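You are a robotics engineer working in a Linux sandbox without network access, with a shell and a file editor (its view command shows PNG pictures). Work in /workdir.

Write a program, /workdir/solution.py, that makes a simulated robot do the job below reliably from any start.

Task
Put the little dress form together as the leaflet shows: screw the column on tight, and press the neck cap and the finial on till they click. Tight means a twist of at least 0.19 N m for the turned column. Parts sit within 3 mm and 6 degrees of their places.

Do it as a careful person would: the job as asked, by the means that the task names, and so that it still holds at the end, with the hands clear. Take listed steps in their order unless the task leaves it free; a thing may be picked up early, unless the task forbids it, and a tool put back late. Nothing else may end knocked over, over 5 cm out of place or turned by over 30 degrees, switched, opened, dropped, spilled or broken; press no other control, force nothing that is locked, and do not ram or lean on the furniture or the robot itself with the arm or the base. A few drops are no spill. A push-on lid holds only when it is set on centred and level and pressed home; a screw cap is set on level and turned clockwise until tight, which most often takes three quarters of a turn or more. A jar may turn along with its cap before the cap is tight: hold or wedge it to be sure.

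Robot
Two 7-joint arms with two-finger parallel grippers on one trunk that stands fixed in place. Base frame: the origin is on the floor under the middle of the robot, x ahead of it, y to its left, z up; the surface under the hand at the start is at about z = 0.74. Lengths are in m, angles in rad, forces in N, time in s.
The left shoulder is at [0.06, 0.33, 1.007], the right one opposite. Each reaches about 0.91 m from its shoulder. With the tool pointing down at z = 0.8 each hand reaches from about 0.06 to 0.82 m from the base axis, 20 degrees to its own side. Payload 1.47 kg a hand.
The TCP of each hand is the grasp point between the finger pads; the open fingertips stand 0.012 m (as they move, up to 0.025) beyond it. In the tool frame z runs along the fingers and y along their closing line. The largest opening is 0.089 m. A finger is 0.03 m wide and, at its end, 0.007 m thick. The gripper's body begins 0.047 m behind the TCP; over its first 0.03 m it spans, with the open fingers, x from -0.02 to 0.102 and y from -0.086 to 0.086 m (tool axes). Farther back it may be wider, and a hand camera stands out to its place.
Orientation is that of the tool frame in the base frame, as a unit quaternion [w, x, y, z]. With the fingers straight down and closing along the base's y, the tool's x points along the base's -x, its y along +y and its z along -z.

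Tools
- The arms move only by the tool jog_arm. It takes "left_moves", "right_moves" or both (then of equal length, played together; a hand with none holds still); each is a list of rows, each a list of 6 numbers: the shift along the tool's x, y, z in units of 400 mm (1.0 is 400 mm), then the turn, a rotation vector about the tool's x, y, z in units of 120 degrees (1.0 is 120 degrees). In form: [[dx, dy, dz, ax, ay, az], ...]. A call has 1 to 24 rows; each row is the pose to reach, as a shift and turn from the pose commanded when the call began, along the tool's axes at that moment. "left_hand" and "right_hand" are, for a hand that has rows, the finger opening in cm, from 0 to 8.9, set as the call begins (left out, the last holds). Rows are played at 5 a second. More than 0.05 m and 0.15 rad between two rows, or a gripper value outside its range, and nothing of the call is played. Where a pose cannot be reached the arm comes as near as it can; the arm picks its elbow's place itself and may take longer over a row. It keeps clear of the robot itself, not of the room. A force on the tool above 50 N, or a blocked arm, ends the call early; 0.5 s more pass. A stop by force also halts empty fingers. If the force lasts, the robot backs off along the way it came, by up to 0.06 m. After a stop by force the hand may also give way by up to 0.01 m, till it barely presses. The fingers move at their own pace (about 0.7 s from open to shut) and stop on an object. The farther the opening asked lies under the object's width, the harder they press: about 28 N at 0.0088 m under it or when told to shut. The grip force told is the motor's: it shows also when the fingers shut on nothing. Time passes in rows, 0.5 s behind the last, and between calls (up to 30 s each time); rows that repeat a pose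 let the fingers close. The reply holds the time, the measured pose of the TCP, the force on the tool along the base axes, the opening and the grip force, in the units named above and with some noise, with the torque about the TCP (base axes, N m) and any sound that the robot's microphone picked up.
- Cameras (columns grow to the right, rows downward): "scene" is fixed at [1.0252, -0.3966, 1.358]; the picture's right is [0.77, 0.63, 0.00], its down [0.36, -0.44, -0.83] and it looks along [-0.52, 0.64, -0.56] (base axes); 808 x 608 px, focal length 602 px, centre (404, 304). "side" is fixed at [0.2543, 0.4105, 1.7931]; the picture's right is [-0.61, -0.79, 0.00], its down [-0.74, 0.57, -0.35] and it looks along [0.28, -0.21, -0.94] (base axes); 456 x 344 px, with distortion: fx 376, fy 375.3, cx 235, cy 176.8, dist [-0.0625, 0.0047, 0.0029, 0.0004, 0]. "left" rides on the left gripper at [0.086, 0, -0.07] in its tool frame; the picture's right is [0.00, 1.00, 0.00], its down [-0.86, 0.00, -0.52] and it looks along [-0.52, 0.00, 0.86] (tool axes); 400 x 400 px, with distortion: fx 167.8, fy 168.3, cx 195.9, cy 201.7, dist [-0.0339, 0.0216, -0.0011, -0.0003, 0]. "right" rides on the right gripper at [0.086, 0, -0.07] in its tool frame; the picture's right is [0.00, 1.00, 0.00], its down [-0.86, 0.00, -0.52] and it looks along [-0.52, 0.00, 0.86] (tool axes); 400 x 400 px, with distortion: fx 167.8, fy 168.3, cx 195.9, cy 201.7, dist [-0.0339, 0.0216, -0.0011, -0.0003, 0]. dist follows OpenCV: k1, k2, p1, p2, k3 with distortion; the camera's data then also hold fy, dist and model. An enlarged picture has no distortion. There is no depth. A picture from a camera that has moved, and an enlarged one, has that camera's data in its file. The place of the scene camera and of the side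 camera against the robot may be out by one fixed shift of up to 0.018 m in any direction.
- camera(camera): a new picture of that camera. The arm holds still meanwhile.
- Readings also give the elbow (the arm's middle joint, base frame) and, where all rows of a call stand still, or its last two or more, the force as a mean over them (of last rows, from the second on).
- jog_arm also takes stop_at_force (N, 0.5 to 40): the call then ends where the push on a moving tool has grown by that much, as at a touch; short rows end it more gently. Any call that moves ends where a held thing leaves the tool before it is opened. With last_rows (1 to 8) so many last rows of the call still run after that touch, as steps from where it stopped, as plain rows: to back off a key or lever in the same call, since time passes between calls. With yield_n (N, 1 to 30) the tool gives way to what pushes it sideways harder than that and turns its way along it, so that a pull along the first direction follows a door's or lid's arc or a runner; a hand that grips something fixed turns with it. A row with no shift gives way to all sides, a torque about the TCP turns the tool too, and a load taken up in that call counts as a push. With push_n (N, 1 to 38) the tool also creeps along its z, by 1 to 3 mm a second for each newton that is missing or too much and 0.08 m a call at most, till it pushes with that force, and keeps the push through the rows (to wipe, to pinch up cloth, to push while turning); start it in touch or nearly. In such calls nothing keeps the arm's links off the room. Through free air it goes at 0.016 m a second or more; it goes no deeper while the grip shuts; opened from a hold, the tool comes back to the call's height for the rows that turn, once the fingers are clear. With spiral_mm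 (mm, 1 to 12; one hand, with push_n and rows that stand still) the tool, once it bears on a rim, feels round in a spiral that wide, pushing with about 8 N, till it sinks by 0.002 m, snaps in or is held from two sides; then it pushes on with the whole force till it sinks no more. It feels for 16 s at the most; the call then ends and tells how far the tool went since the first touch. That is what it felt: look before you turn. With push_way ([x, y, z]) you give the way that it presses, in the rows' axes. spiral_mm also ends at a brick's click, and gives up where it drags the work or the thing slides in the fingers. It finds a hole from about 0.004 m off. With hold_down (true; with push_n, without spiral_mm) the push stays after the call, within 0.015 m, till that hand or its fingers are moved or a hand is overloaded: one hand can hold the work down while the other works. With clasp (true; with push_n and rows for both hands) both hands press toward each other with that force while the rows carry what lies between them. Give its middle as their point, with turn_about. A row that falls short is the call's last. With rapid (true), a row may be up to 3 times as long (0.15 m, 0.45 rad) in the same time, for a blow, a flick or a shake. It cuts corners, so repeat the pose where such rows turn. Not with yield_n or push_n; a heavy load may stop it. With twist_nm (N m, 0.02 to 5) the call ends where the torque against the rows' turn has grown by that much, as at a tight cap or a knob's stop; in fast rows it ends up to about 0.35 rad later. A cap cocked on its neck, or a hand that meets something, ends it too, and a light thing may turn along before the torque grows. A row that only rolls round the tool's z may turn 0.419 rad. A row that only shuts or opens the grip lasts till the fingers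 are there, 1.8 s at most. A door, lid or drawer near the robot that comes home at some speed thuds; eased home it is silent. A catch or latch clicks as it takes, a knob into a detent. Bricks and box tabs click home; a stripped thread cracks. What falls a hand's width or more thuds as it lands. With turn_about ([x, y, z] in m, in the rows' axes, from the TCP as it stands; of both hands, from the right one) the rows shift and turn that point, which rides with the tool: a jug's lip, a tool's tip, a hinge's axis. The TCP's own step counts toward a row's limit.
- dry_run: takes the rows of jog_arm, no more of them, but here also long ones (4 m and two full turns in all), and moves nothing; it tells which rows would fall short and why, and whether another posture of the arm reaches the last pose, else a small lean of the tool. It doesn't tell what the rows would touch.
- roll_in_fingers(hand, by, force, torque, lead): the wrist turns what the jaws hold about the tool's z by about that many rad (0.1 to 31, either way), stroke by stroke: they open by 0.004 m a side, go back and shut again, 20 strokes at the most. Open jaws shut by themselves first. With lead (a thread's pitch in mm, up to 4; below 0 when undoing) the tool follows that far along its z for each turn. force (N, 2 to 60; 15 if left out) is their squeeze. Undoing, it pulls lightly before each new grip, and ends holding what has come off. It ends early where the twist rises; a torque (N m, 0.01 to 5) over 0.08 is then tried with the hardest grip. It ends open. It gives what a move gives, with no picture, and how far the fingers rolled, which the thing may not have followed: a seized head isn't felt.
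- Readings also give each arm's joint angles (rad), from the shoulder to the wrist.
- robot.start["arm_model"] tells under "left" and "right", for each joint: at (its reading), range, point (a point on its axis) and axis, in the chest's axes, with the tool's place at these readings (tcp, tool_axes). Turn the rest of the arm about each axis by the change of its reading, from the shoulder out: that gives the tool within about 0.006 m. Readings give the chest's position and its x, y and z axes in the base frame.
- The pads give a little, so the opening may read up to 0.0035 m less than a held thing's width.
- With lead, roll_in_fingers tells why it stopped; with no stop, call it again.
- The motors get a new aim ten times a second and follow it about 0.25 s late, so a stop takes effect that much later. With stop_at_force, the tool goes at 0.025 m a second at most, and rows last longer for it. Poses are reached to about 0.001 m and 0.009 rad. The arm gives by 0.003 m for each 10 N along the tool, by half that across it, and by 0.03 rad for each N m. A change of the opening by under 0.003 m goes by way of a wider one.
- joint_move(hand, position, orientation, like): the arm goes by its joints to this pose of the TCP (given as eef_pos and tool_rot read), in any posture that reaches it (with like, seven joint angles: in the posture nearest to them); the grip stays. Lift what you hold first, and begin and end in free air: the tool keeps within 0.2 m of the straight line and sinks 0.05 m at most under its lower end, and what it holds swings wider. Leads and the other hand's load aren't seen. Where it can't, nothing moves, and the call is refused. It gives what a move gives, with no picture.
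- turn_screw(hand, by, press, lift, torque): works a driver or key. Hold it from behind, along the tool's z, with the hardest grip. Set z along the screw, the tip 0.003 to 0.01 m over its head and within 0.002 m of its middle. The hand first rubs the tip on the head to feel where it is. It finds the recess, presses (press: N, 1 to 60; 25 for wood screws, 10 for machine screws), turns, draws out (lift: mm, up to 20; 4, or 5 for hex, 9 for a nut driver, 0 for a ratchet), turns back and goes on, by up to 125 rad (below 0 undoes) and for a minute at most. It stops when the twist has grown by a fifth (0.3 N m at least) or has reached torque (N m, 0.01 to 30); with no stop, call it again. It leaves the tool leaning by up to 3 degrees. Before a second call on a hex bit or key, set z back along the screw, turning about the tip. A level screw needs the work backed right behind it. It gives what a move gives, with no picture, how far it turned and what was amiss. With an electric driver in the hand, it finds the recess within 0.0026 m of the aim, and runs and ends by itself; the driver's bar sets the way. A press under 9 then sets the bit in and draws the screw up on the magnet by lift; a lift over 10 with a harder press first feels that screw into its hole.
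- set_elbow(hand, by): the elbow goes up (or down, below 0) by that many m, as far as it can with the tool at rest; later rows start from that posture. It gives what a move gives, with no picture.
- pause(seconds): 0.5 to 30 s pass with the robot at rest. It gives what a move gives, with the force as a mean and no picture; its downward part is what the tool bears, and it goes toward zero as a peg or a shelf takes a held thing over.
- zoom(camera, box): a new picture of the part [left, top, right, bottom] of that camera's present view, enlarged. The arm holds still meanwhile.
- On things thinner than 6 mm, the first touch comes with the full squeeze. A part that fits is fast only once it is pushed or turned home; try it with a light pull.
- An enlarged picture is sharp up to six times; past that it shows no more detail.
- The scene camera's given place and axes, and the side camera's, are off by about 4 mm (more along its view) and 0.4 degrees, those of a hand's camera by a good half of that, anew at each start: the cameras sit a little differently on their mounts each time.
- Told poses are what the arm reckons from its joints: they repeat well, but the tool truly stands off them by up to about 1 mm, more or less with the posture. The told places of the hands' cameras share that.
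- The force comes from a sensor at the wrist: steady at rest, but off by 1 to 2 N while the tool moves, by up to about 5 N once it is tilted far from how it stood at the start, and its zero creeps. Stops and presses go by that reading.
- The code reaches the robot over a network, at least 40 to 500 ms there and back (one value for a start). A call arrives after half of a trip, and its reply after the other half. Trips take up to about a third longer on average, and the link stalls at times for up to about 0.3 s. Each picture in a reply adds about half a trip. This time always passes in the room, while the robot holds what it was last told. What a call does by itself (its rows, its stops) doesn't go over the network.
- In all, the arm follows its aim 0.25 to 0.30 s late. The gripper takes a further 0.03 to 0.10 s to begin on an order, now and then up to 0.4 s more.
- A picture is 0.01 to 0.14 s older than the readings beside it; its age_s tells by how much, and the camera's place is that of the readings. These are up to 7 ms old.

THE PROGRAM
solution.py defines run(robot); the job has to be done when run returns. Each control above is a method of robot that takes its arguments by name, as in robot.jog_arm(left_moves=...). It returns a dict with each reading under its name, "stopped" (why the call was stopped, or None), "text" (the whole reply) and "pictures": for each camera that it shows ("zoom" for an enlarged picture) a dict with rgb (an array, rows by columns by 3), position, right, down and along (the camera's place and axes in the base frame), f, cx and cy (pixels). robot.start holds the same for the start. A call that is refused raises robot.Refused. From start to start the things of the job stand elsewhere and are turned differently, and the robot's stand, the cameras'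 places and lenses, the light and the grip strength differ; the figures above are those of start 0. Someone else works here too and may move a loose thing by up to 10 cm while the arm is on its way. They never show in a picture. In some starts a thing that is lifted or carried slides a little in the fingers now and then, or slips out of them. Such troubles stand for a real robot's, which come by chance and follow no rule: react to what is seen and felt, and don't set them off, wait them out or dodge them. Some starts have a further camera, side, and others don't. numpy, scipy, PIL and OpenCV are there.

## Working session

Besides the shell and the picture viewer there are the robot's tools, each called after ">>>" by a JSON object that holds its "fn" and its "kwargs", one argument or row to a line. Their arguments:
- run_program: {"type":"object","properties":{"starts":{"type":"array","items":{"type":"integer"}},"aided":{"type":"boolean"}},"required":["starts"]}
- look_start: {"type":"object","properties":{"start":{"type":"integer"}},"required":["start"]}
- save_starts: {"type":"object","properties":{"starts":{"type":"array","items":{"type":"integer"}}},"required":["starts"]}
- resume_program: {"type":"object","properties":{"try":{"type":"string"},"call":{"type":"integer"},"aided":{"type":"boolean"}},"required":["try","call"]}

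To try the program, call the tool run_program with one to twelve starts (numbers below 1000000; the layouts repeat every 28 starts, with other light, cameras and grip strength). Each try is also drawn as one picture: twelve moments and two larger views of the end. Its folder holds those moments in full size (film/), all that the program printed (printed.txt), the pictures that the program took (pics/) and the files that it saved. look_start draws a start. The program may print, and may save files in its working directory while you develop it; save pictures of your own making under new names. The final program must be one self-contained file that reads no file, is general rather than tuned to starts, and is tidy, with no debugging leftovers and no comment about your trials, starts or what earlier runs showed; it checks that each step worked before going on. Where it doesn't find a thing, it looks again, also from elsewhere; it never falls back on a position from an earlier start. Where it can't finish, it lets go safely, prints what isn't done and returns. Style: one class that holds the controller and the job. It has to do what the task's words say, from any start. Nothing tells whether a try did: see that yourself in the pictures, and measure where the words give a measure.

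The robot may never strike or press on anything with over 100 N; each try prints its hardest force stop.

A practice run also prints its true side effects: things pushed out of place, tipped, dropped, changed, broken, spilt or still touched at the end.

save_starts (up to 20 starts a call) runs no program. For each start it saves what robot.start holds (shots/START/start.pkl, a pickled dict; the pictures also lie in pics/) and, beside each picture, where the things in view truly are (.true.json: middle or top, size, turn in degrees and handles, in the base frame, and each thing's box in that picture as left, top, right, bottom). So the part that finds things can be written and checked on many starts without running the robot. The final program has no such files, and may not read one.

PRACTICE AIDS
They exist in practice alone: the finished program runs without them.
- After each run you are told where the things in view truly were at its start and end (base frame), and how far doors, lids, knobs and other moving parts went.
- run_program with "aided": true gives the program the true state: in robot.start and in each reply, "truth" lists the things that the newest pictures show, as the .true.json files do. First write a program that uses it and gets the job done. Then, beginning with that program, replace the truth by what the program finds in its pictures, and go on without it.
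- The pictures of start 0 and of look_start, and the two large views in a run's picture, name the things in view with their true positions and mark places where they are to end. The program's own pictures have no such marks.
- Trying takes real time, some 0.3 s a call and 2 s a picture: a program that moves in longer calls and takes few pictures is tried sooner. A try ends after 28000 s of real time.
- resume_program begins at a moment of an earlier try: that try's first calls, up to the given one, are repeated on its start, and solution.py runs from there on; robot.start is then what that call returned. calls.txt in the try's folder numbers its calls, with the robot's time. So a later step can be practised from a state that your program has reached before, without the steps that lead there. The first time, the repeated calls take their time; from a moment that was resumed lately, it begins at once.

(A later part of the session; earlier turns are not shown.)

```bash
cd /workdir && cut -c1-190 runs/021_start3/log.txt | grep -v elbow | sed -n 14,200p
```

```text
43 t54 site [ 0.512 -0.012] 45 ['cross foot']
43 t54 plan crofoo left mat c2.4 tilt0 roll48 tip [-30.0 0.0 6.0] cpu3
47 t80   recognise crofoo e[0.2 0.3 -0.0] t0.0/0 y0.2 ['0.85/0', '0.75/0']
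47 t80 plan crofoo left mat c2.4 tilt0 roll48 tip [-30.0 -0.0 6.0] cpu1
50 t84   confirm True e[0.0 0.3 0.0] t0.1/0 y0.2 sc0.95
58 t95   hold w18.0 f21 d [0.0 -0.0 -0.7] r0.3 e[0.1 0.0 -0.4] t0.5/0 y0.4 sc0.92
61 t100   hold w18.0 f21 d [0.0 0.1 0.0] r0.1 e[0.1 0.1 -0.0] t0.3/0 y0.3 sc0.93
67 t110 site [ 0.512 -0.012] 45 []
67 t110 plan stufoo right seat c1.2 tilt0 roll-6 tip [-30.0 -0.0 6.0] cpu3
72 t124   recognise stufoo e[0.4 0.3 -0.0] t0.0/0 y-0.7 ['0.85/0', '0.74/0']
72 t124 plan stufoo right seat c1.0 tilt0 roll-6 tip [-30.0 -0.0 6.0] cpu0
75 t127   confirm True e[0.6 0.5 -0.2] t0.2/0 y-0.7 sc0.86
84 t141 Setback: the studded foot slipped out of the fingers.
84 t141 SETBACK the studded foot slipped out of the fingers ['move', 'play', 'jog', 'send']
87 t146 search studded foot
90 t150   found e[-0.8 -0.0 0.3] t0.0/0 y0.1
90 t150 site [ 0.512 -0.012] 45 []
90 t150 plan stufoo right seat c1.0 tilt0 roll-5 tip [-30.0 -0.0 6.0] cpu0
93 t154   recognise stufoo e[-0.4 -0.1 0.1] t0.0/0 y0.2 ['0.84/0', '0.71/0']
93 t154 plan stufoo right seat c1.0 tilt0 roll-5 tip [-30.0 0.0 6.0] cpu0
96 t158   confirm True e[-0.2 0.0 -0.2] t0.1/0 y0.2 sc0.83
106 t171   hold w18.0 f20 d [0.3 0.2 0.4] r0.5 e[1.1 0.2 -0.4] t0.4/0 y-0.3 sc0.80
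109 t175   hold w18.0 f21 d [0.2 -0.0 -0.3] r0.4 e[1.3 1.1 -0.1] t0.2/1 y-0.0 sc0.82
116 t185   seated stufoo e[0.3 -0.1 -0.3] t0.4/0 y-0.0 z [0.74, 0.781]
116 t185 plan crofoo left seat c1.2 tilt0 roll-13 tip [-30.0 0.0 6.0] cpu0
121 t195   recognise crofoo e[0.4 0.5 0.2] t0.0/0 y-0.3 ['0.84/0', '0.84/0', '0.85/180']
121 t195 plan crofoo left seat c1.0 tilt0 roll-14 tip [-30.0 0.0 6.0] cpu0
124 t199   confirm True e[0.3 0.5 0.1] t0.1/0 y-0.3 sc0.92
134 t212   hold w18.0 f21 d [-0.1 0.2 -0.4] r0.4 e[-0.1 -0.5 0.2] t0.5/0 y-0.5 sc0.91
139 t221   foot True d [-0.4 -0.3 0.0] e[-0.0 -0.4 -0.2] t0.4/0 y0.2 sc0.87
142 t225   hold w18.0 f20 d [-0.0 -0.2 0.0] r0.1 e[0.4 -0.3 -0.0] t0.1/0 y0.1 sc0.87
142 t225   foot True d [0.1 0.1 0.2] e[0.0 -0.3 -0.0] t0.4/0 y0.3 sc0.80
146 t233   feel 4 True above-0.2 off [0.1 -0.2] F [0.  0.  1.1]
149 t236   guide stufoo True d [0.1 0.1 -0.6] e[0.1 0.8 -0.6] t0.3/0 y0.4 sc0.74
149 t236   seated crofoo e[0.2 0.9 0.1] t0.1/0 y0.2 z [0.74, 0.763]
149 t236 plan braros left seat c3.2 tilt0 roll-6 tip [0.0 0.0 3.5] cpu1
153 t242   recognise braros e[0.2 0.7 0.3] t0.0/0 ['0.87/0', '0.86/0', '0.83/25']
153 t242 plan braros left seat c3.2 tilt0 roll10 tip [0.0 0.0 3.5] cpu1
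155 t245   confirm True e[0.1 0.6 0.2] t0.0/0 sc0.90
165 t259   hold w32.0 f21 d [-0.2 0.0 -0.5] r0.0 e[-0.0 -0.3 0.6] t0.1/0 sc0.92
168 t264   foot True d [-0.3 -0.2 0.1] e[-0.3 0.7 -0.5] t0.3/0 y0.2 sc0.85
171 t268   hold w32.0 f21 d [-0.1 -0.1 0.3] r0.0 e[0.5 0.1 -0.1] t0.3/0 sc0.88
171 t268   foot True d [0.1 0.1 -0.0] e[-0.2 0.8 -0.5] t0.3/0 y0.3 sc0.85
175 t275   feel 4 True above0.4 off [0.5 -0.0] F [-0.3 -0.2  0.8]
178 t278   guide stufoo True d [0.3 0.3 -0.0] e[0.1 0.0 -0.6] t0.3/0 y0.4 sc0.85
178 t278   seated braros e[0.1 0.2 0.2] t0.0/0 z [0.763, 0.772]
178 t278 plan turcol left seat c0.5 tilt0 roll-7 tip [0.0 0.0 20.0] cpu1
181 t283   recognise turcol e[0.4 -0.3 0.0] t0.0/0 ['0.94/0', '0.94/0']
181 t283 plan turcol left seat c0.5 tilt0 roll6 tip [0.0 0.0 20.0] cpu0
184 t287   confirm True e[0.5 -0.4 -0.1] t0.1/0 sc0.61
194 t301   hold w26.8 f21 d [0.4 -0.0 -0.6] r0.1 e[0.3 0.3 -0.0] t0.4/0 sc0.68
197 t305   foot True d [0.3 -0.5 0.2] e[0.4 -0.5 -0.3] t0.3/0 y0.2 sc0.88
201 t310   hold w26.8 f21 d [0.2 -0.0 -0.1] r0.1 e[0.1 -0.7 0.3] t0.3/1 sc0.69
201 t310   foot True d [-0.1 -0.0 0.1] e[0.3 -0.5 -0.2] t0.3/0 y0.3 sc0.85
205 t317   feel 4 True above4.2 off [0.2 -0.2] F [0.1 0.1 1. ]
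207 t320   holder studded foot left c4.2 tilt60 camz0.86 tip [-55.5 0.0 17.2] cpu2
210 t327   foot True d [-0.2 0.3 0.1] e[0.1 -0.2 -0.1] t0.3/0 y0.1 sc0.90
210 t327   guide turcol True d [-0.2 -0.3 -0.5] e[-0.0 -0.5 -0.2] t0.0/0 sc0.72
210 t327   holder cross foot left c4.2 tilt60 camz0.87 tip [-55.5 0.0 17.2] cpu1
218 t345   sector [-1.3  2.4  1.4]
222 t351   foot True d [-1.4 2.5 0.1] e[-1.3 2.3 -0.0] t0.3/0 y-0.2 sc0.51
222 t351   guide turcol True d [1.9 -2.4 1.0] e[0.4 -0.4 1.0] t0.0/0 sc0.72
225 t355   guide turcol True d [0.1 0.0 -0.4] e[0.5 -0.3 0.6] t0.1/0 sc0.74
234 t370   roll 1.00 {'twist_nm': 0.08} z823.3 xy [511.4 -12.2] T 0.02 F [ 0.5  0.4 -0.2] w26.8 oF [-0.6 -0.2  1.2]
236 t374   roll -3.70 {} z824.0 xy [510.9 -11.7] T 0.01 F [0.2 0.1 0.2] w36.8 oF [-0.8  0.5  1.1]
238 t382   roll 1.80 {'twist_nm': 0.08} z823.7 xy [511.4 -12.2] T 0.03 F [ 0.7 -0.6 -0.1] w26.8 oF [-1.2  0.5  0.6]
239 t387   roll 1.80 {'twist_nm': 0.08} z823.4 xy [511.2 -12.6] T 0.03 F [-0.1 -1.6  0.3] w26.8 oF [-0.2  0.6  1.1]
240 t388   roll 0.10 {'twist_nm': 0.08} z823.4 xy [511.1 -13.0] T 0.02 F [-0.2 -0.8  0. ] w26.8 oF [0.3 0.4 0.9]
242 t392   roll -3.70 {} z822.9 xy [510.7 -12.3] T 0.0 F [0.3 0.3 0. ] w36.8 oF [-0.7 -0.4  1. ]
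244 t399   roll 1.80 {'twist_nm': 0.08} z823.4 xy [511.2 -12.7] T 0.02 F [ 0.9 -0.3  0.2] w26.4 oF [-1.3 -0.3  1.4]
245 t405   roll 1.80 {'twist_nm': 0.08} z823.4 xy [511.4 -12.5] T 0.03 F [ 0.7 -1.6  0.2] w26.4 oF [-1.   0.9  1.8]
246 t406   roll 0.10 {'twist_nm': 0.08} z823.5 xy [511.3 -12.3] T 0.02 F [ 1.4 -1.6 -0.2] w26.4 oF [-1.4  1.2  2.3]
248 t411   roll -3.70 {} z823.7 xy [511.0 -12.3] T 0.0 F [ 0.   0.1 -0.1] w36.8 oF [-0.5 -0.4  1. ]
250 t418   roll 1.80 {'twist_nm': 0.08} z823.4 xy [511.1 -12.5] T 0.01 F [ 1.3 -0.5 -0.2] w26.8 oF [-1.2  0.   0.9]
251 t423   roll 1.80 {'twist_nm': 0.08} z823.2 xy [511.1 -12.7] T 0.01 F [ 0.2 -0.7  0.1] w26.8 oF [-0.3  0.4  0.7]
252 t425   roll 0.10 {'twist_nm': 0.08} z823.1 xy [511.1 -12.9] T 0.01 F [ 0.  -0.3 -0.1] w26.8 oF [-0.2  0.4  1. ]
254 t429   roll -3.70 {} z823.4 xy [510.5 -12.7] T 0.0 F [ 0.2 -0.5 -0.3] w36.8 oF [-0.5 -0.2  1. ]
256 t436   roll 1.80 {'twist_nm': 0.08} z823.6 xy [511.1 -12.5] T 0.01 F [ 0.8 -0.5  0. ] w26.8 oF [-1.4  0.2  1.2]
257 t442   roll 1.80 {'twist_nm': 0.08} z823.4 xy [511.4 -12.5] T 0.02 F [-0.6 -1.3  0.3] w26.8 oF [-0.5  0.3  1.1]
258 t443   roll 0.10 {'twist_nm': 0.08} z823.4 xy [511.4 -12.6] T 0.02 F [-0.5 -0.6 -0.1] w26.8 oF [0.2 0.5 1.1]
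260 t447   roll -3.70 {} z823.4 xy [511.0 -12.0] T -0.01 F [0.5 0.2 0. ] w36.8 oF [-0.7 -0.4  1. ]
262 t454   roll 1.80 {'twist_nm': 0.08} z823.1 xy [511.0 -12.4] T 0.02 F [ 1.4 -0.4  0. ] w26.8 oF [-1.3  0.1  1.1]
263 t459   roll 1.80 {'twist_nm': 0.08} z823.0 xy [510.7 -12.5] T 0.02 F [ 0.3 -1.2 -0.1] w26.8 oF [-0.6  0.8  1.2]
264 t461   roll 0.10 {'twist_nm': 0.08} z823.0 xy [511.2 -12.6] T 0.03 F [ 0.5 -1.5 -0.1] w26.8 oF [-0.5  0.8  1.5]
266 t464   roll -3.71 {} z824.3 xy [510.4 -11.7] T -0.01 F [0.6 0.2 0.1] w36.4 oF [-0.7  0.1  1.3]
268 t472   roll 1.80 {'twist_nm': 0.08} z823.8 xy [511.3 -12.1] T 0.01 F [ 1.5 -0.6  0.2] w26.8 oF [-1.3  0.5  1. ]
269 t478   roll 1.80 {'twist_nm': 0.08} z823.9 xy [511.1 -12.4] T 0.02 F [ 0.3 -2.   0.3] w26.8 oF [-0.4  1.1  1.1]
270 t479   roll 0.10 {'twist_nm': 0.08} z823.8 xy [511.1 -13.0] T 0.01 F [-0.3 -0.3  0.1] w26.8 oF [-0.1  0.7  0.7]
272 t483   roll -3.70 {} z823.6 xy [510.8 -12.5] T 0.0 F [ 0.6 -0.2  0. ] w36.8 oF [-0.4 -0.2  1. ]
274 t489   roll 1.80 {'twist_nm': 0.08} z823.7 xy [511.2 -12.4] T 0.04 F [ 0.5 -0.2  0.1] w26.0 oF [-1.5  0.3  1. ]
275 t491   ! jog_arm right {'twist_nm': 0.08} stopped in row 4 (right hand): the torque grew by the amount asked; the commanded pose is now the measured one F [0.5 0.  0.3]
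275 t491   roll 1.80 {'twist_nm': 0.08} z823.7 xy [511.2 -12.6] T -0.02 F [0.5 0.  0.3] w26.4 oF [-1.  -0.1  1.2]
276 t492   roll 0.04 {} z823.6 xy [511.3 -12.9] T 0.1 F [ 0.5 -0.4  0.1] w26.4 oF [-0.5  0.1  1.3]
277 t493   roll 0.04 {} z823.6 xy [511.3 -12.9] T 0.1 F [ 0.4 -0.3  0.4] w26.4 oF [-0.4  0.2  1.3]
278 t494   roll 0.04 {} z823.6 xy [511.2 -12.9] T 0.13 F [ 0.4 -0.4 -0.1] w26.4 oF [-0.3  0.4  1.4]
279 t496   roll 0.04 {} z823.6 xy [511.2 -12.9] T 0.16 F [ 0.2 -0.2 -0.1] w26.4 oF [-0.5  0.4  1.5]
280 t497   roll 0.04 {} z823.6 xy [511.2 -13.0] T 0.15 F [-0.1  0.1  0. ] w26.4 oF [-0.3  0.6  1.5]
281 t498   roll 0.04 {} z823.6 xy [511.1 -13.1] T 0.21 F [ 0.1 -0.1 -0.3] w26.4 oF [-0.4  0.5  1.5]
282 t499   roll 0.04 {} z823.6 xy [511.0 -13.1] T 0.2 F [ 0.1 -0.6 -0.3] w26.4 oF [0.  0.5 1.6]
283 t500   roll 0.04 {} z823.7 xy [511.0 -12.8] T 0.23 F [-1.1 -1.8  0.7] w26.4 oF [0.7 1.  1.4]
284 t501   roll 0.04 {} z823.7 xy [510.8 -13.0] T 0.24 F [-0.3 -0.9  0. ] w26.4 oF [0.7 1.1 1.5]
285 t502   roll 0.04 {} z823.8 xy [511.0 -12.9] T 0.25 F [-1.5 -2.   0.6] w26.4 oF [0.6 1.3 1.4]
286 t504   roll 0.04 {} z823.8 xy [510.9 -13.0] T 0.25 F [-1.4 -2.   0.5] w26.4 oF [0.7 1.  1.3]
287 t505   roll 0.04 {} z824.0 xy [510.9 -13.0] T 0.21 F [-0.3 -1.5  0.3] w26.4 oF [0.8 1.1 1.4]
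288 t506   roll 0.04 {} z824.3 xy [511.2 -13.1] T 0.2 F [-1.  -2.5  1. ] w26.4 oF [0.6 1.3 1.2]
289 t507   roll 0.04 {} z824.4 xy [511.4 -13.3] T 0.19 F [-0.9 -1.4  2.7] w26.4 oF [0.8 1.3 1.2]
290 t508   roll 0.04 {} z824.5 xy [511.4 -13.4] T 0.13 F [ 0.9 -1.7  2.3] w26.4 oF [0.7 1.1 1.3]
291 t509   roll 0.04 {} z824.6 xy [511.4 -13.4] T 0.16 F [-0.3 -1.5  2.5] w26.4 oF [0.5 1.1 1.2]
292 t510   roll 0.04 {} z824.6 xy [511.2 -13.2] T 0.15 F [-0.2 -1.4  2.8] w26.4 oF [0.6 1.3 1.1]
293 t512   roll 0.04 {} z824.5 xy [510.9 -13.0] T 0.2 F [-0.3 -1.3  2.8] w26.0 oF [0.4 1.4 1.2]
294 t513   roll 0.04 {} z824.5 xy [510.7 -12.8] T 0.22 F [-0.4 -1.1  2.4] w26.0 oF [0.3 1.5 1.2]
296 t516   roll -2.79 {} z823.9 xy [510.9 -12.9] T 0.0 F [0.  0.3 0.1] w36.4 oF [ 0.1 -0.1  0.9]
298 t518   roll 0.04 {} z824.0 xy [510.7 -12.9] T 0.19 F [-0.3  0.3 -0.1] w26.0 oF [0.7 0.3 1. ]
299 t520   roll 0.04 {} z824.0 xy [510.5 -12.7] T 0.22 F [-0.5  0.3  0. ] w26.4 oF [0.9 0.2 1. ]
300 t521   roll 0.04 {} z824.1 xy [510.3 -12.6] T 0.25 F [-0.2  0.  -0.2] w26.4 oF [0.9 0.1 0.8]
301 t522   roll 0.04 {} z824.1 xy [510.8 -13.2] T 0.22 F [-1.9  0.1  0.3] w26.4 oF [ 1.1 -0.2  0.8]
302 t523   roll 0.04 {} z824.2 xy [511.1 -13.0] T 0.22 F [-2.4 -1.   1. ] w26.4 oF [1.7 0.1 1. ]
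303 t524   roll 0.04 {} z824.4 xy [511.0 -13.2] T 0.17 F [-2.  -0.1  2.3] w26.4 oF [1.6 0.1 1.1]
304 t525   roll 0.04 {} z824.5 xy [511.0 -13.3] T 0.16 F [-1.2 -0.4  2.5] w26.4 oF [ 1.5 -0.1  1.1]
305 t526   roll 0.04 {} z824.5 xy [510.9 -13.1] T 0.14 F [-1.1 -0.2  2.7] w26.4 oF [ 1.8 -0.1  1.2]
306 t528   roll 0.04 {} z824.5 xy [510.9 -13.1] T 0.13 F [-0.7 -0.6  2.6] w26.4 oF [ 1.  -0.3  1.2]
307 t529   roll 0.04 {} z824.5 xy [511.0 -13.1] T 0.18 F [-0.9 -0.6  2.7] w26.4 oF [ 1.2 -0.1  1.2]
308 t530   roll 0.04 {} z824.4 xy [511.0 -13.1] T 0.2 F [-1.1 -0.2  2.5] w26.0 oF [ 1.2 -0.1  1.2]
309 t531   roll 0.04 {} z824.3 xy [510.9 -12.8] T 0.18 F [-0.2  0.7  2.1] w26.0 oF [1.1 0.1 1.3]
310 t532   roll 0.04 {} z824.2 xy [510.8 -12.9] T 0.25 F [-0.5 -0.2  2.9] w26.4 oF [1.1 0.  1.2]
311 t533   roll 0.04 {} z824.2 xy [510.8 -12.8] T 0.2 F [-1.5 -1.1  1. ] w26.4 oF [0.9 0.2 0.9]
312 t534   roll 0.04 {} z824.1 xy [510.7 -12.4] T 0.17 F [-0.7 -0.4  2. ] w26.4 oF [0.7 0.3 1. ]
313 t536   roll 0.04 {} z824.2 xy [510.8 -12.4] T 0.18 F [-0.8  0.   2.8] w26.4 oF [0.4 0.1 1. ]
314 t537   roll 0.04 {} z824.2 xy [510.9 -12.4] T 0.15 F [-0.6 -0.1  2.6] w26.4 oF [0.3 0.1 0.9]
315 t538   roll 0.04 {} z824.3 xy [510.9 -12.0] T 0.12 F [0.  0.2 2.4] w26.4 oF [ 0.3 -0.1  0.9]
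316 t539   roll 0.04 {} z824.3 xy [510.8 -12.3] T 0.1 F [0.  0.2 2.8] w26.4 oF [ 0.  -0.4  1. ]
318 t541   roll -0.77 {} z824.0 xy [511.0 -11.9] T 0.01 F [ 0.1 -0.1 -0.1] w36.4 oF [-0.2 -0.8  0.9]
320 t544   roll 0.04 {} z824.0 xy [510.7 -12.3] T 0.16 F [-1.2  0.2  0.1] w26.4 oF [1.1 0.1 1.2]
321 t545   roll 0.04 {} z824.0 xy [510.8 -12.3] T 0.12 F [-1.1  1.  -0.2] w26.0 oF [ 1.  -0.6  1. ]
322 t546   roll 0.04 {} z824.2 xy [510.8 -12.3] T 0.2 F [-1.9  0.8  0.4] w26.0 oF [ 1.  -0.4  1.3]
323 t547   roll 0.04 {} z824.3 xy [510.8 -12.3] T 0.25 F [-1.   0.5  0. ] w26.4 oF [ 1.3 -0.6  1.3]
324 t548   roll 0.04 {} z824.5 xy [510.8 -12.6] T 0.24 F [-1.3  0.4  0. ] w26.4 oF [ 1.2 -0.4  1.1]
325 t550   roll 0.04 {} z824.6 xy [510.8 -12.5] T 0.22 F [-1.2  0.   2.7] w26.4 oF [ 1.2 -0.3  1.1]
326 t551   roll 0.04 {} z824.7 xy [510.9 -12.6] T 0.17 F [-1.4 -0.4  2.8] w26.4 oF [ 1.1 -0.3  1.2]
327 t552   roll 0.04 {} z824.5 xy [510.8 -12.6] T 0.16 F [-1.2 -0.3  2.6] w26.4 oF [ 1.  -0.2  1. ]
328 t553   roll 0.04 {} z824.5 xy [510.8 -12.6] T 0.14 F [-1.  -0.2  2.8] w26.4 oF [ 1.  -0.3  1. ]
329 t554   roll 0.04 {} z824.5 xy [510.8 -12.6] T 0.16 F [-1.1 -0.2  2.5] w26.4 oF [ 1.  -0.2  1. ]
330 t555   roll 0.04 {} z824.4 xy [510.9 -12.7] T 0.17 F [-1.3 -0.1  2.5] w26.4 oF [ 1.1 -0.2  0.9]
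331 t556   roll 0.04 {} z824.4 xy [510.9 -12.7] T 0.19 F [-0.8  0.   2.5] w26.0 oF [ 1.2 -0.3  1. ]
332 t558   roll 0.04 {} z824.3 xy [510.9 -12.6] T 0.22 F [-0.4  0.   2.6] w26.0 oF [1.2 0.  0.9]
333 t559   roll 0.04 {} z824.2 xy [511.0 -12.4] T 0.23 F [-0.6 -0.1  2.6] w26.4 oF [1.2 0.1 1. ]
334 t560   roll 0.04 {} z824.1 xy [511.0 -12.4] T 0.21 F [-0.5  0.5  1.4] w26.4 oF [ 1.2 -0.1  1.1]
335 t561   roll 0.04 {} z824.2 xy [511.0 -12.3] T 0.18 F [-0.6  0.1  2.7] w26.4 oF [1.  0.1 1. ]
336 t562   roll 0.04 {} z824.3 xy [511.1 -12.2] T 0.17 F [-0.1 -0.3  2.4] w26.4 oF [0.9 0.  1.1]
337 t563   roll 0.04 {} z824.4 xy [511.2 -12.2] T 0.16 F [ 0.  -0.2  2.4] w26.4 oF [0.8 0.1 1.1]
338 t564   roll 0.04 {} z824.5 xy [511.1 -12.4] T 0.14 F [-0.2  0.3  2.8] w26.4 oF [ 0.4 -0.1  1.1]
340 t567   roll 1.94 {} z823.7 xy [511.3 -12.9] T 0.01 F [-0.1  0.2  0.1] w40.4 oF [ 0.3 -0.5  1.1]
345 t577 plan stepol left seat c0.5 tilt0 roll4 tip [0.0 0.0 41.0] cpu2
348 t585   recognise stepol e[0.0 0.5 -1.4] t0.1/0 ['1.00/0', '1.00/0', '1.00/0', '1.00/0']
348 t585 plan stepol left seat c0.5 tilt0 roll3 tip [0.0 0.0 41.0] cpu1
351 t589   confirm True e[-0.1 0.5 -0.1] t0.1/0 sc0.78
359 t600   hold w10.0 f21 d [-0.2 0.0 -0.0] r0.1 e[0.0 0.1 -0.2] t0.1/0 sc0.76
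362 t605   foot True d [0.8 -3.3 -0.0] e[0.5 1.0 -0.1] t0.3/0 y0.3 sc0.94
362 t605   guide turcol True d [-0.4 -0.2 0.1] e[0.1 0.8 0.3] t0.0/0 sc0.70
366 t611   hold w10.0 f21 d [-0.1 -0.0 0.1] r0.0 e[0.1 -0.4 0.2] t0.3/0 sc0.80
366 t611   guide turcol True d [0.1 -0.2 -0.7] e[0.2 0.6 -0.5] t0.0/0 sc0.56
370 t618   feel 4 True above0.4 off [0.4 0.5] F [ 0.4 -0.5  1.1]
373 t621   guide turcol True d [0.7 0.0 0.5] e[0.9 -0.4 0.0] t0.1/0 sc0.67
373 t621   seated stepol e[0.9 -0.1 0.0] t0.1/0 z [0.8, 0.892]
373 t621 plan brasle left seat c0.7 tilt0 roll-5 tip [0.0 0.0 5.7] cpu1
377 t629   recognise brasle e[-0.1 0.2 -0.1] t0.0/0 ['0.67/0', '0.67/0']
377 t629 plan brasle left seat c0.7 tilt0 roll6 tip [0.0 0.0 5.7] cpu0
380 t633   confirm True e[-0.2 0.3 0.2] t0.0/0 sc0.90
388 t644   hold w18.0 f21 d [-0.1 0.0 0.1] r0.0 e[-0.2 0.3 0.3] t0.1/0 sc0.90
392 t652   foot True d [0.1 0.0 0.0] e[0.5 -0.0 -0.1] t0.3/0 y-0.3 sc0.94
392 t652   guide stepol True d [-0.7 0.0 -0.1] e[0.4 -0.0 -0.0] t0.1/0 sc0.86
395 t655   hold w17.6 f21 d [-0.0 0.0 0.1] r0.1 e[-0.4 0.1 0.2] t0.2/0 sc0.90
395 t655   guide stepol True d [-0.1 -0.1 0.1] e[0.3 -0.1 0.1] t0.1/0 sc0.82
400 t667   feel 4 True above-0.1 off [0.2 0.2] F [ 0.5 -0.1  1.4]
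403 t670   guide stepol True d [0.2 0.1 -0.2] e[0.5 -0.0 -0.1] t0.1/0 sc0.87
403 t670   seated brasle e[0.5 0.0 -0.1] t0.0/0 z [0.824, 0.846]
403 t670 plan lintor right seat c1.1 tilt0 roll43 tip [-0.0 0.0 136.5] cpu1
408 t681   recognise lintor e[0.3 -0.8 0.6] t0.3/0 y-0.5 ['0.65/0', '0.65/0', '0.53/0']
408 t681 plan lintor right seat c0.9 tilt0 roll48 tip [-0.0 -0.0 136.5] cpu0
411 t685   confirm True e[0.4 -0.7 0.4] t0.3/0 y-0.3 sc0.56
421 t699   hold w23.2 f21 d [0.3 -0.7 -0.4] r0.8 e[0.4 -0.8 0.7] t0.7/1 y0.4 sc0.44
424 t705   foot True d [-0.4 0.2 0.1] e[0.2 0.2 -0.0] t0.3/0 y-0.5 sc0.90
424 t705   guide stepol True d [0.5 -0.2 -0.0] e[0.6 -0.0 -0.0] t0.1/0 sc0.84
428 t711   hold w23.2 f21 d [-0.1 0.1 0.1] r0.7 e[-0.1 0.1 0.9] t0.5/1 y1.2 sc0.43
428 t711   guide stepol True d [0.0 -0.0 -0.0] e[0.6 -0.0 -0.0] t0.1/0 sc0.00
432 t721   feel 4 True above0.6 off [2.2 0.9] F [0.7 0.4 0. ]
435 t724   guide stepol False d [0.0 0.0 0.0] e[-0.4 -0.0 -0.0] t0.1/1 sc0.00
```

View /workdir/runs/021_start3/film.png

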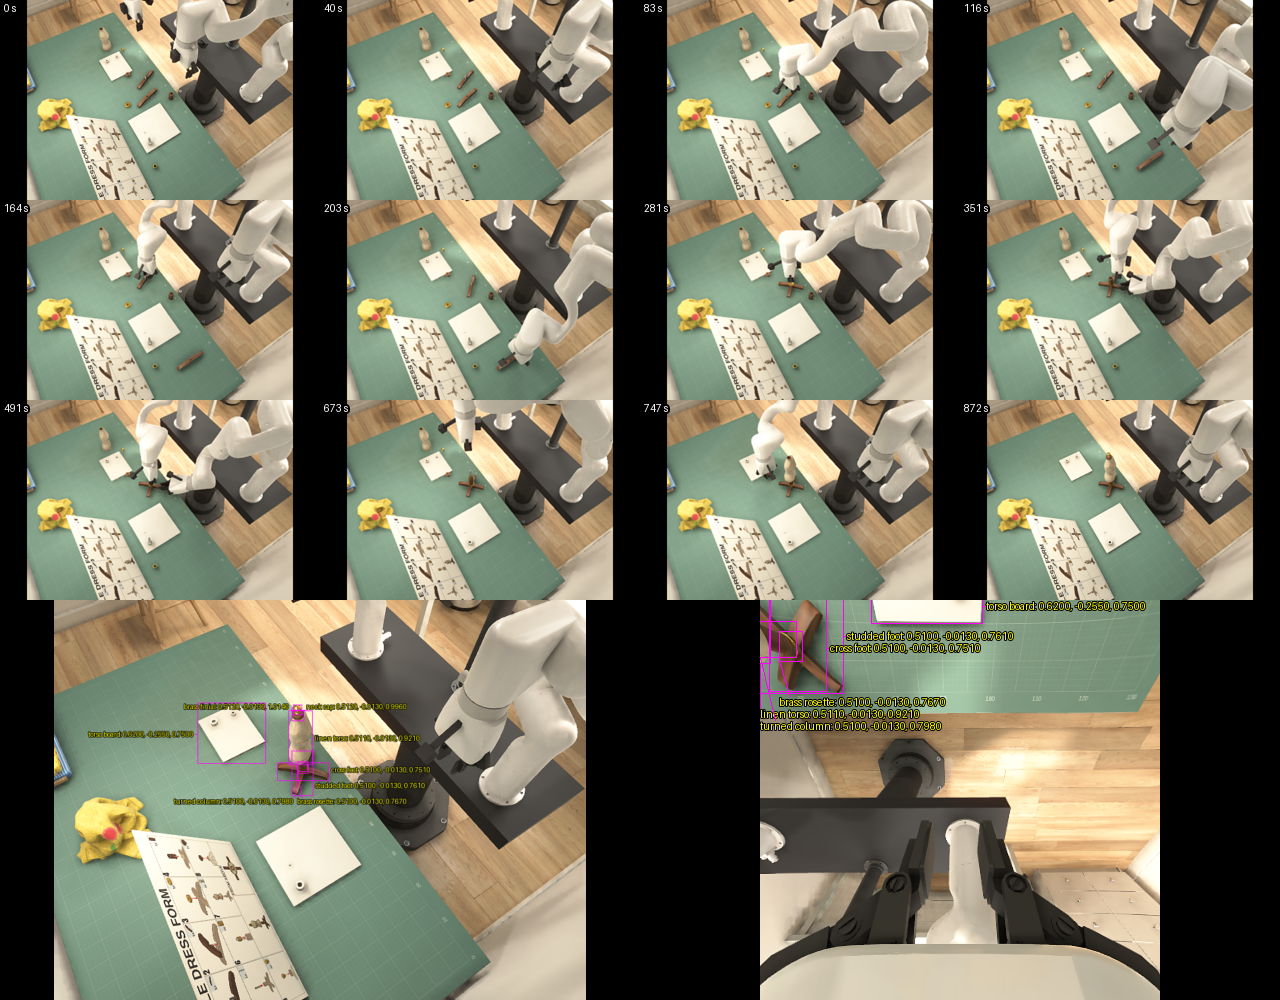

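```bash
cd /workdir && cut -c1-200 runs/021_start3/log.txt | grep -v elbow | sed -n 201,300p; echo ======; cut -c1-170 runs/021_start11/log.txt | grep -v elbow | grep -v "roll [13]\.[0-9]0\|roll -3" | awk '/holder/{f=1} f'
```

```text
435 t724   seated lintor e[0.1 0.4 -0.0] t0.3/0 y-0.1 z [0.846, 0.996]
435 t724 plan neccap right seat c1.6 tilt0 roll71 tip [-10.0 0.0 6.6] cpu0
438 t730   recognise neccap e[1.0 -0.1 0.5] t0.0/0 ['0.95/0', '0.95/0', '0.93/180']
438 t730 plan neccap right seat c1.6 tilt0 roll66 tip [-10.0 0.0 6.6] cpu0
441 t734   confirm True e[0.9 -0.1 1.1] t0.0/0 sc0.72
451 t748   hold w27.6 f21 d [-0.1 0.0 -0.6] r0.0 e[0.3 -0.6 0.2] t0.0/3 sc0.66
454 t755   guide lintor True d [-0.1 -0.3 0.1] e[0.2 0.0 0.1] t0.4/0 y-0.8 sc0.63
457 t758   hold w27.6 f21 d [-0.0 -0.1 -0.1] r0.0 e[-0.3 0.2 0.3] t0.3/3 sc0.66
457 t758   guide lintor True d [-0.2 0.1 0.2] e[0.1 0.1 0.3] t0.4/0 y-1.0 sc0.43
461 t766   feel 4 True above1.6 off [-0.1 0.5] F [0.3 0.4 0.7]
462 t769   ! jog_arm right {'stop_at_force': 18} heard: snap F [ 0.2 -0.1 12.1]
462 t769   feel 18 False above-0.5 off [1.8 1.0] F [ 0.2 -0.1 12.1]
465 t774 plan brafin right seat c1.0 tilt0 roll3 tip [0.0 0.0 12.5] cpu0
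469 t781   recognise brafin e[0.1 -0.3 0.0] t0.0/0 ['0.95/0', '0.95/0']
469 t781 plan brafin right seat c1.0 tilt0 roll0 tip [0.0 0.0 12.5] cpu0
472 t784   confirm True e[0.2 -0.1 -0.3] t0.0/0 sc0.86
481 t798 Setback: the fingers did not close on the brass finial as they should.
481 t798 SETBACK the fingers did not close on the brass finial as they should ['advance', 'carry', 'take', 'close_on']
484 t803 plan brafin right seat c1.1 tilt0 roll-26 tip [0.0 0.0 12.5] cpu0
487 t807   recognise brafin e[18.2 -71.1 5.7] t0.0/90 []
487 t807 Setback: the brass finial is not where it was seen.
487 t807 SETBACK the brass finial is not where it was seen ['assemble', 'advance', 'carry', 'approach']
490 t812 search brass finial
493 t816   found e[0.1 0.8 -0.4] t90.0/90
493 t816 plan brafin right seat c5.6 tilt60 roll98 tip [-6.7 0.0 12.0] cpu1
496 t824   recognise brafin e[0.8 -0.6 -0.8] t90.0/90 ['0.89/90', '0.84/90', '0.77/0']
496 t824 plan brafin right seat c5.8 tilt60 roll97 tip [-6.7 0.0 12.0] cpu1
500 t830   confirm True e[0.5 -0.5 -0.4] t90.0/90 sc0.82
510 t844   hold w17.6 f21 d [-0.1 0.1 0.2] r0.0 e[0.1 -0.2 -0.9] t90.0/90 sc0.90
513 t850   guide neccap True d [0.9 0.4 -0.1] e[0.5 -0.1 0.7] t0.0/0 sc0.88
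516 t854   hold w17.6 f21 d [-0.0 0.0 0.0] r0.0 e[0.6 -0.7 -0.1] t0.1/0 sc0.83
516 t854   guide neccap True d [-0.1 -0.1 -0.0] e[0.5 -0.2 0.6] t0.0/0 sc0.85
520 t861   ! jog_arm right {'stop_at_force': 4} heard: snap F [0.4 0.1 0.5]
520 t861   feel 4 True above0.2 off [0.4 0.1] F [0.4 0.1 0.5]
525 t872 The dress form is together.
525 t872 END placed 9 cpu56 pics 72 wall0.22
======
163 t292   holder cross foot left c4.0 tilt60 camz0.87 tip [-55.5 0.0 17.2] cpu2
166 t298   foot True d [0.2 0.1 0.2] e[0.2 -0.8 0.2] t0.0/0 y-0.2 sc0.91
166 t298   guide turcol True d [-0.6 0.1 -0.8] e[-0.4 -0.7 0.1] t0.0/0 sc0.72
166 t298   holder cross foot left c4.1 tilt60 camz0.87 tip [-55.5 -0.0 17.2] cpu1
176 t318   sector [-0.9  2.4 -0.7]
179 t325   foot True d [-0.4 0.2 -0.2] e[-0.1 -0.7 0.1] t0.0/0 y-0.1 sc0.91
179 t325   guide turcol True d [0.4 -0.1 -0.6] e[-0.3 -0.6 -0.7] t0.0/0 sc0.72
182 t329   guide turcol True d [0.2 0.1 0.5] e[-0.2 -0.6 -0.2] t0.1/0 sc0.68
227 t477   ! jog_arm right {'twist_nm': 0.08} stopped in row 7 (right hand): the torque grew by the amount asked; the commanded pose is now the measured one F [ 0.3  0.3 
227 t477   roll 1.49 {'twist_nm': 0.08} z822.4 xy [472.0 36.1] T 0.0 F [ 0.3  0.3 -0.2] w26.6 oF [0.  0.1 0.4]
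228 t478   roll 0.04 {} z822.2 xy [471.5 36.5] T 0.09 F [ 0.2 -0.6 -0.3] w26.6 oF [0.1 0.5 0.1]
229 t480   roll 0.04 {} z822.2 xy [471.4 36.5] T 0.11 F [ 0.1 -0.2  0.1] w26.6 oF [-0.1  0.7  0.1]
230 t481   roll 0.04 {} z822.2 xy [471.4 36.5] T 0.11 F [ 0.  -0.1 -0.3] w26.6 oF [-0.2  0.6 -0.1]
231 t482   roll 0.04 {} z822.2 xy [471.3 36.5] T 0.12 F [-0.1 -0.3 -0.2] w26.6 oF [-0.2  0.8 -0.1]
232 t484   roll 0.04 {} z822.1 xy [471.3 36.5] T 0.13 F [ 0.2 -0.5  0. ] w26.6 oF [-0.2  0.8  0. ]
233 t485   roll 0.04 {} z822.1 xy [471.2 36.6] T 0.15 F [ 0.1 -0.6 -0.2] w26.6 oF [-0.3  0.8  0. ]
234 t486   roll 0.04 {} z822.1 xy [471.1 36.6] T 0.17 F [ 0.  -0.7  0. ] w26.6 oF [0.  0.9 0. ]
235 t488   roll 0.04 {} z822.1 xy [471.1 36.5] T 0.2 F [ 0.2 -0.7 -0.1] w26.6 oF [-0.2  0.9  0. ]
236 t489   roll 0.04 {} z822.1 xy [471.0 36.5] T 0.24 F [-0.1 -0.6 -0.1] w26.6 oF [-0.3  1.  -0.1]
237 t490   roll 0.04 {} z822.1 xy [471.3 36.5] T 0.28 F [-1.5 -0.7  0.2] w26.6 oF [0.5 0.8 0.1]
239 t494   roll -2.46 {} z822.4 xy [471.0 37.0] T -0.01 F [-0.2 -0.6 -0.1] w40.7 oF [-0.9  0.6  0.5]
244 t506 plan stepol left seat c0.5 tilt0 roll-1 tip [0.0 0.0 61.0] cpu2
248 t515   recognise stepol e[0.7 -0.7 -1.0] t0.1/0 ['1.00/0', '1.00/0', '1.00/0', '1.00/0']
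248 t515 plan stepol left seat c0.5 tilt0 roll-3 tip [0.0 0.0 61.0] cpu1
251 t520   confirm True e[0.6 -0.5 -0.3] t0.1/0 sc0.74
261 t536   hold w10.0 f28 d [0.2 0.0 -0.1] r0.2 e[-0.2 0.2 0.5] t0.3/0 sc0.76
264 t542   foot True d [0.5 -0.4 0.2] e[0.4 -0.0 0.3] t0.0/0 y0.1 sc0.92
264 t542   guide turcol True d [-0.5 -0.1 -0.1] e[-0.1 -0.1 0.5] t0.0/0 sc0.70
268 t548   hold w10.0 f28 d [0.1 -0.1 0.0] r0.0 e[0.3 -0.2 -0.5] t0.3/0 sc0.81
268 t548   guide turcol True d [0.2 0.0 -0.5] e[0.1 -0.1 -0.1] t0.1/0 sc0.61
272 t558   feel 4 True above0.0 off [0.6 -0.2] F [-0.6 -0.5  0.1]
275 t561   guide turcol True d [0.7 -0.3 0.4] e[0.8 -0.3 0.3] t0.1/0 sc0.66
275 t561   seated stepol e[0.7 -0.4 0.3] t0.1/0 z [0.8, 0.892]
275 t561 plan brasle left seat c1.1 tilt0 roll3 tip [0.0 0.0 12.8] cpu1
279 t569   recognise brasle e[0.3 -0.4 0.0] t0.0/0 ['0.59/0', '0.59/0']
279 t569 plan brasle left seat c0.7 tilt0 roll-0 tip [0.0 0.0 5.7] cpu0
282 t573   confirm True e[0.4 -0.2 0.2] t0.0/0 sc0.80
292 t589   hold w17.8 f28 d [-0.1 0.1 -0.2] r0.1 e[0.2 -0.8 0.9] t0.3/0 sc0.84
295 t595   foot True d [0.5 -0.3 0.0] e[0.9 -0.3 0.3] t0.0/0 y0.2 sc0.94
295 t595   guide stepol True d [-0.7 0.1 -0.1] e[0.5 -0.5 0.3] t0.1/0 sc0.86
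298 t599   hold w17.8 f27 d [-0.1 0.0 0.1] r0.0 e[0.7 -0.1 -0.2] t0.3/1 sc0.89
298 t599   guide stepol True d [0.1 0.2 -0.1] e[0.7 -0.3 0.2] t0.2/0 sc0.83
303 t613   feel 4 True above-0.0 off [-0.1 -0.1] F [-0.4 -0.4  0.7]
306 t616   guide stepol True d [0.1 -0.2 -0.1] e[0.8 -0.6 0.1] t0.2/0 sc0.90
306 t616   seated brasle e[0.8 -0.6 0.1] t0.0/0 z [0.824, 0.846]
306 t616 plan lintor right seat c1.1 tilt0 roll-19 tip [0.0 0.0 136.5] cpu1
311 t628   recognise lintor e[-0.6 -0.6 -0.2] t0.2/0 y-0.5 ['0.57/0', '0.58/0', '0.50/0']
311 t628 plan lintor right seat c0.8 tilt0 roll-27 tip [0.0 0.0 136.5] cpu0
314 t633   confirm True e[-0.7 -0.7 -0.2] t0.4/0 y-0.5 sc0.49
324 t650   hold w25.9 f28 d [-0.3 0.4 0.0] r0.6 e[-0.8 -0.4 -0.7] t0.1/0 y-1.1 sc0.41
327 t656   foot True d [-0.6 -0.4 -0.2] e[0.3 -0.8 0.1] t0.0/0 y0.0 sc0.93
327 t656   guide stepol True d [0.3 0.3 -0.1] e[0.5 -0.7 -0.2] t0.2/0 sc0.87
331 t663   hold w25.5 f28 d [0.7 0.2 -0.2] r0.6 e[-0.3 0.0 0.2] t0.5/1 y-0.7 sc0.49
331 t663   guide stepol True d [0.0 0.0 -0.1] e[0.5 -0.7 -0.3] t0.2/0 sc0.00
335 t675   feel 4 True above-0.0 off [0.5 1.4] F [-0.1 -0.5  0. ]
338 t678   guide stepol False d [0.0 0.0 0.0] e[0.5 -0.7 -0.3] t0.2/0 sc0.00
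338 t678   seated lintor e[0.6 -0.7 -0.3] t0.2/0 y-0.8 z [0.846, 0.996]
338 t678 plan neccap right seat c1.1 tilt0 roll-2 tip [0.0 0.0 6.6] cpu0
341 t684   recognise neccap e[-0.2 -0.5 0.3] t0.0/0 ['0.94/0', '0.94/0']
341 t684 plan neccap right seat c1.1 tilt0 roll2 tip [0.0 0.0 6.6] cpu0
344 t689   confirm True e[-0.3 -0.4 0.5] t0.0/0 sc0.78
351 t701   hold w28.1 f28 d [0.0 0.1 -0.1] r0.0 e[-0.4 0.2 0.5] t0.1/1 sc0.83
354 t707   guide lintor True d [0.1 -0.2 -0.0] e[0.6 -0.9 -0.3] t0.3/0 y-0.4 sc0.64
357 t711   hold w28.1 f28 d [0.0 -0.0 0.1] r0.0 e[-0.0 -0.3 -0.5] t0.1/1 sc0.71
357 t711   guide lintor True d [-0.1 0.3 -0.1] e[0.6 -0.8 -0.4] t0.2/0 y-0.5 sc0.47
359 t716   feel 4 True above1.6 off [-0.0 0.1] F [-0.2 -0.5  0.7]
360 t719   ! jog_arm right {'stop_at_force': 18} heard: snap F [-1.2 -0.9 13.2]
360 t719   feel 18 False above0.2 off [1.3 1.9] F [-1.2 -0.9 13.2]
363 t725 plan brafin right seat c1.0 tilt0 roll-1 tip [0.0 0.0 12.5] cpu0
367 t733   recognise brafin e[-0.2 -0.4 0.1] t0.0/0 ['0.95/0', '0.95/0']
367 t733 plan brafin right seat c1.0 tilt0 roll3 tip [0.0 0.0 12.5] cpu0
370 t738 Setback: the brass finial is no longer where it was.
370 t738 SETBACK the brass finial is no longer where it was ['advance', 'carry', 'approach', 'confirm']
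373 t744 plan brafin right seat c1.0 tilt0 roll3 tip [0.0 0.0 12.5] cpu0
376 t748   recognise brafin e[67.8 -30.4 7.1] t0.0/78 []
376 t748 Setback: the brass finial is not where it was seen.
376 t748 SETBACK the brass finial is not where it was seen ['assemble', 'advance', 'carry', 'approach']
379 t755 search brass finial
382 t758   found e[6.5 -1.9 7.3] t0.0/78
382 t758 plan brafin right seat c1.0 tilt0 roll-4 tip [0.0 0.0 12.5] cpu0
385 t763   recognise brafin e[0.0 -0.2 -1.5] t79.9/78 ['0.84/90', '0.81/0', '0.81/0']
385 t763 plan brafin right seat c5.4 tilt42 roll-21 tip [6.4 0.0 12.4] cpu0
389 t771   confirm True e[0.1 -0.2 0.6] t78.5/78 sc0.83
397 t784   hold w18.1 f28 d [0.2 0.2 -0.0] r0.0 e[-0.2 -0.3 -0.2] t78.9/78 sc0.84
400 t792   guide neccap True d [0.2 0.4 0.1] e[0.5 0.1 0.2] t0.0/0 sc0.88
404 t798   hold w18.1 f28 d [0.6 -0.0 -0.9] r0.0 e[-0.3 -0.1 0.8] t0.1/1 sc0.82
404 t798   guide neccap True d [-0.1 -0.0 0.2] e[0.4 0.1 0.4] t0.0/0 sc0.87
408 t806   ! jog_arm right {'stop_at_force': 4} heard: snap F [ 0.1 -0.6  0.4]
408 t806   feel 4 True above0.8 off [-0.0 -0.6] F [ 0.1 -0.6  0.4]
413 t816 The dress form is together.
413 t816 END placed 9 cpu53 pics 65 wall0.15
```

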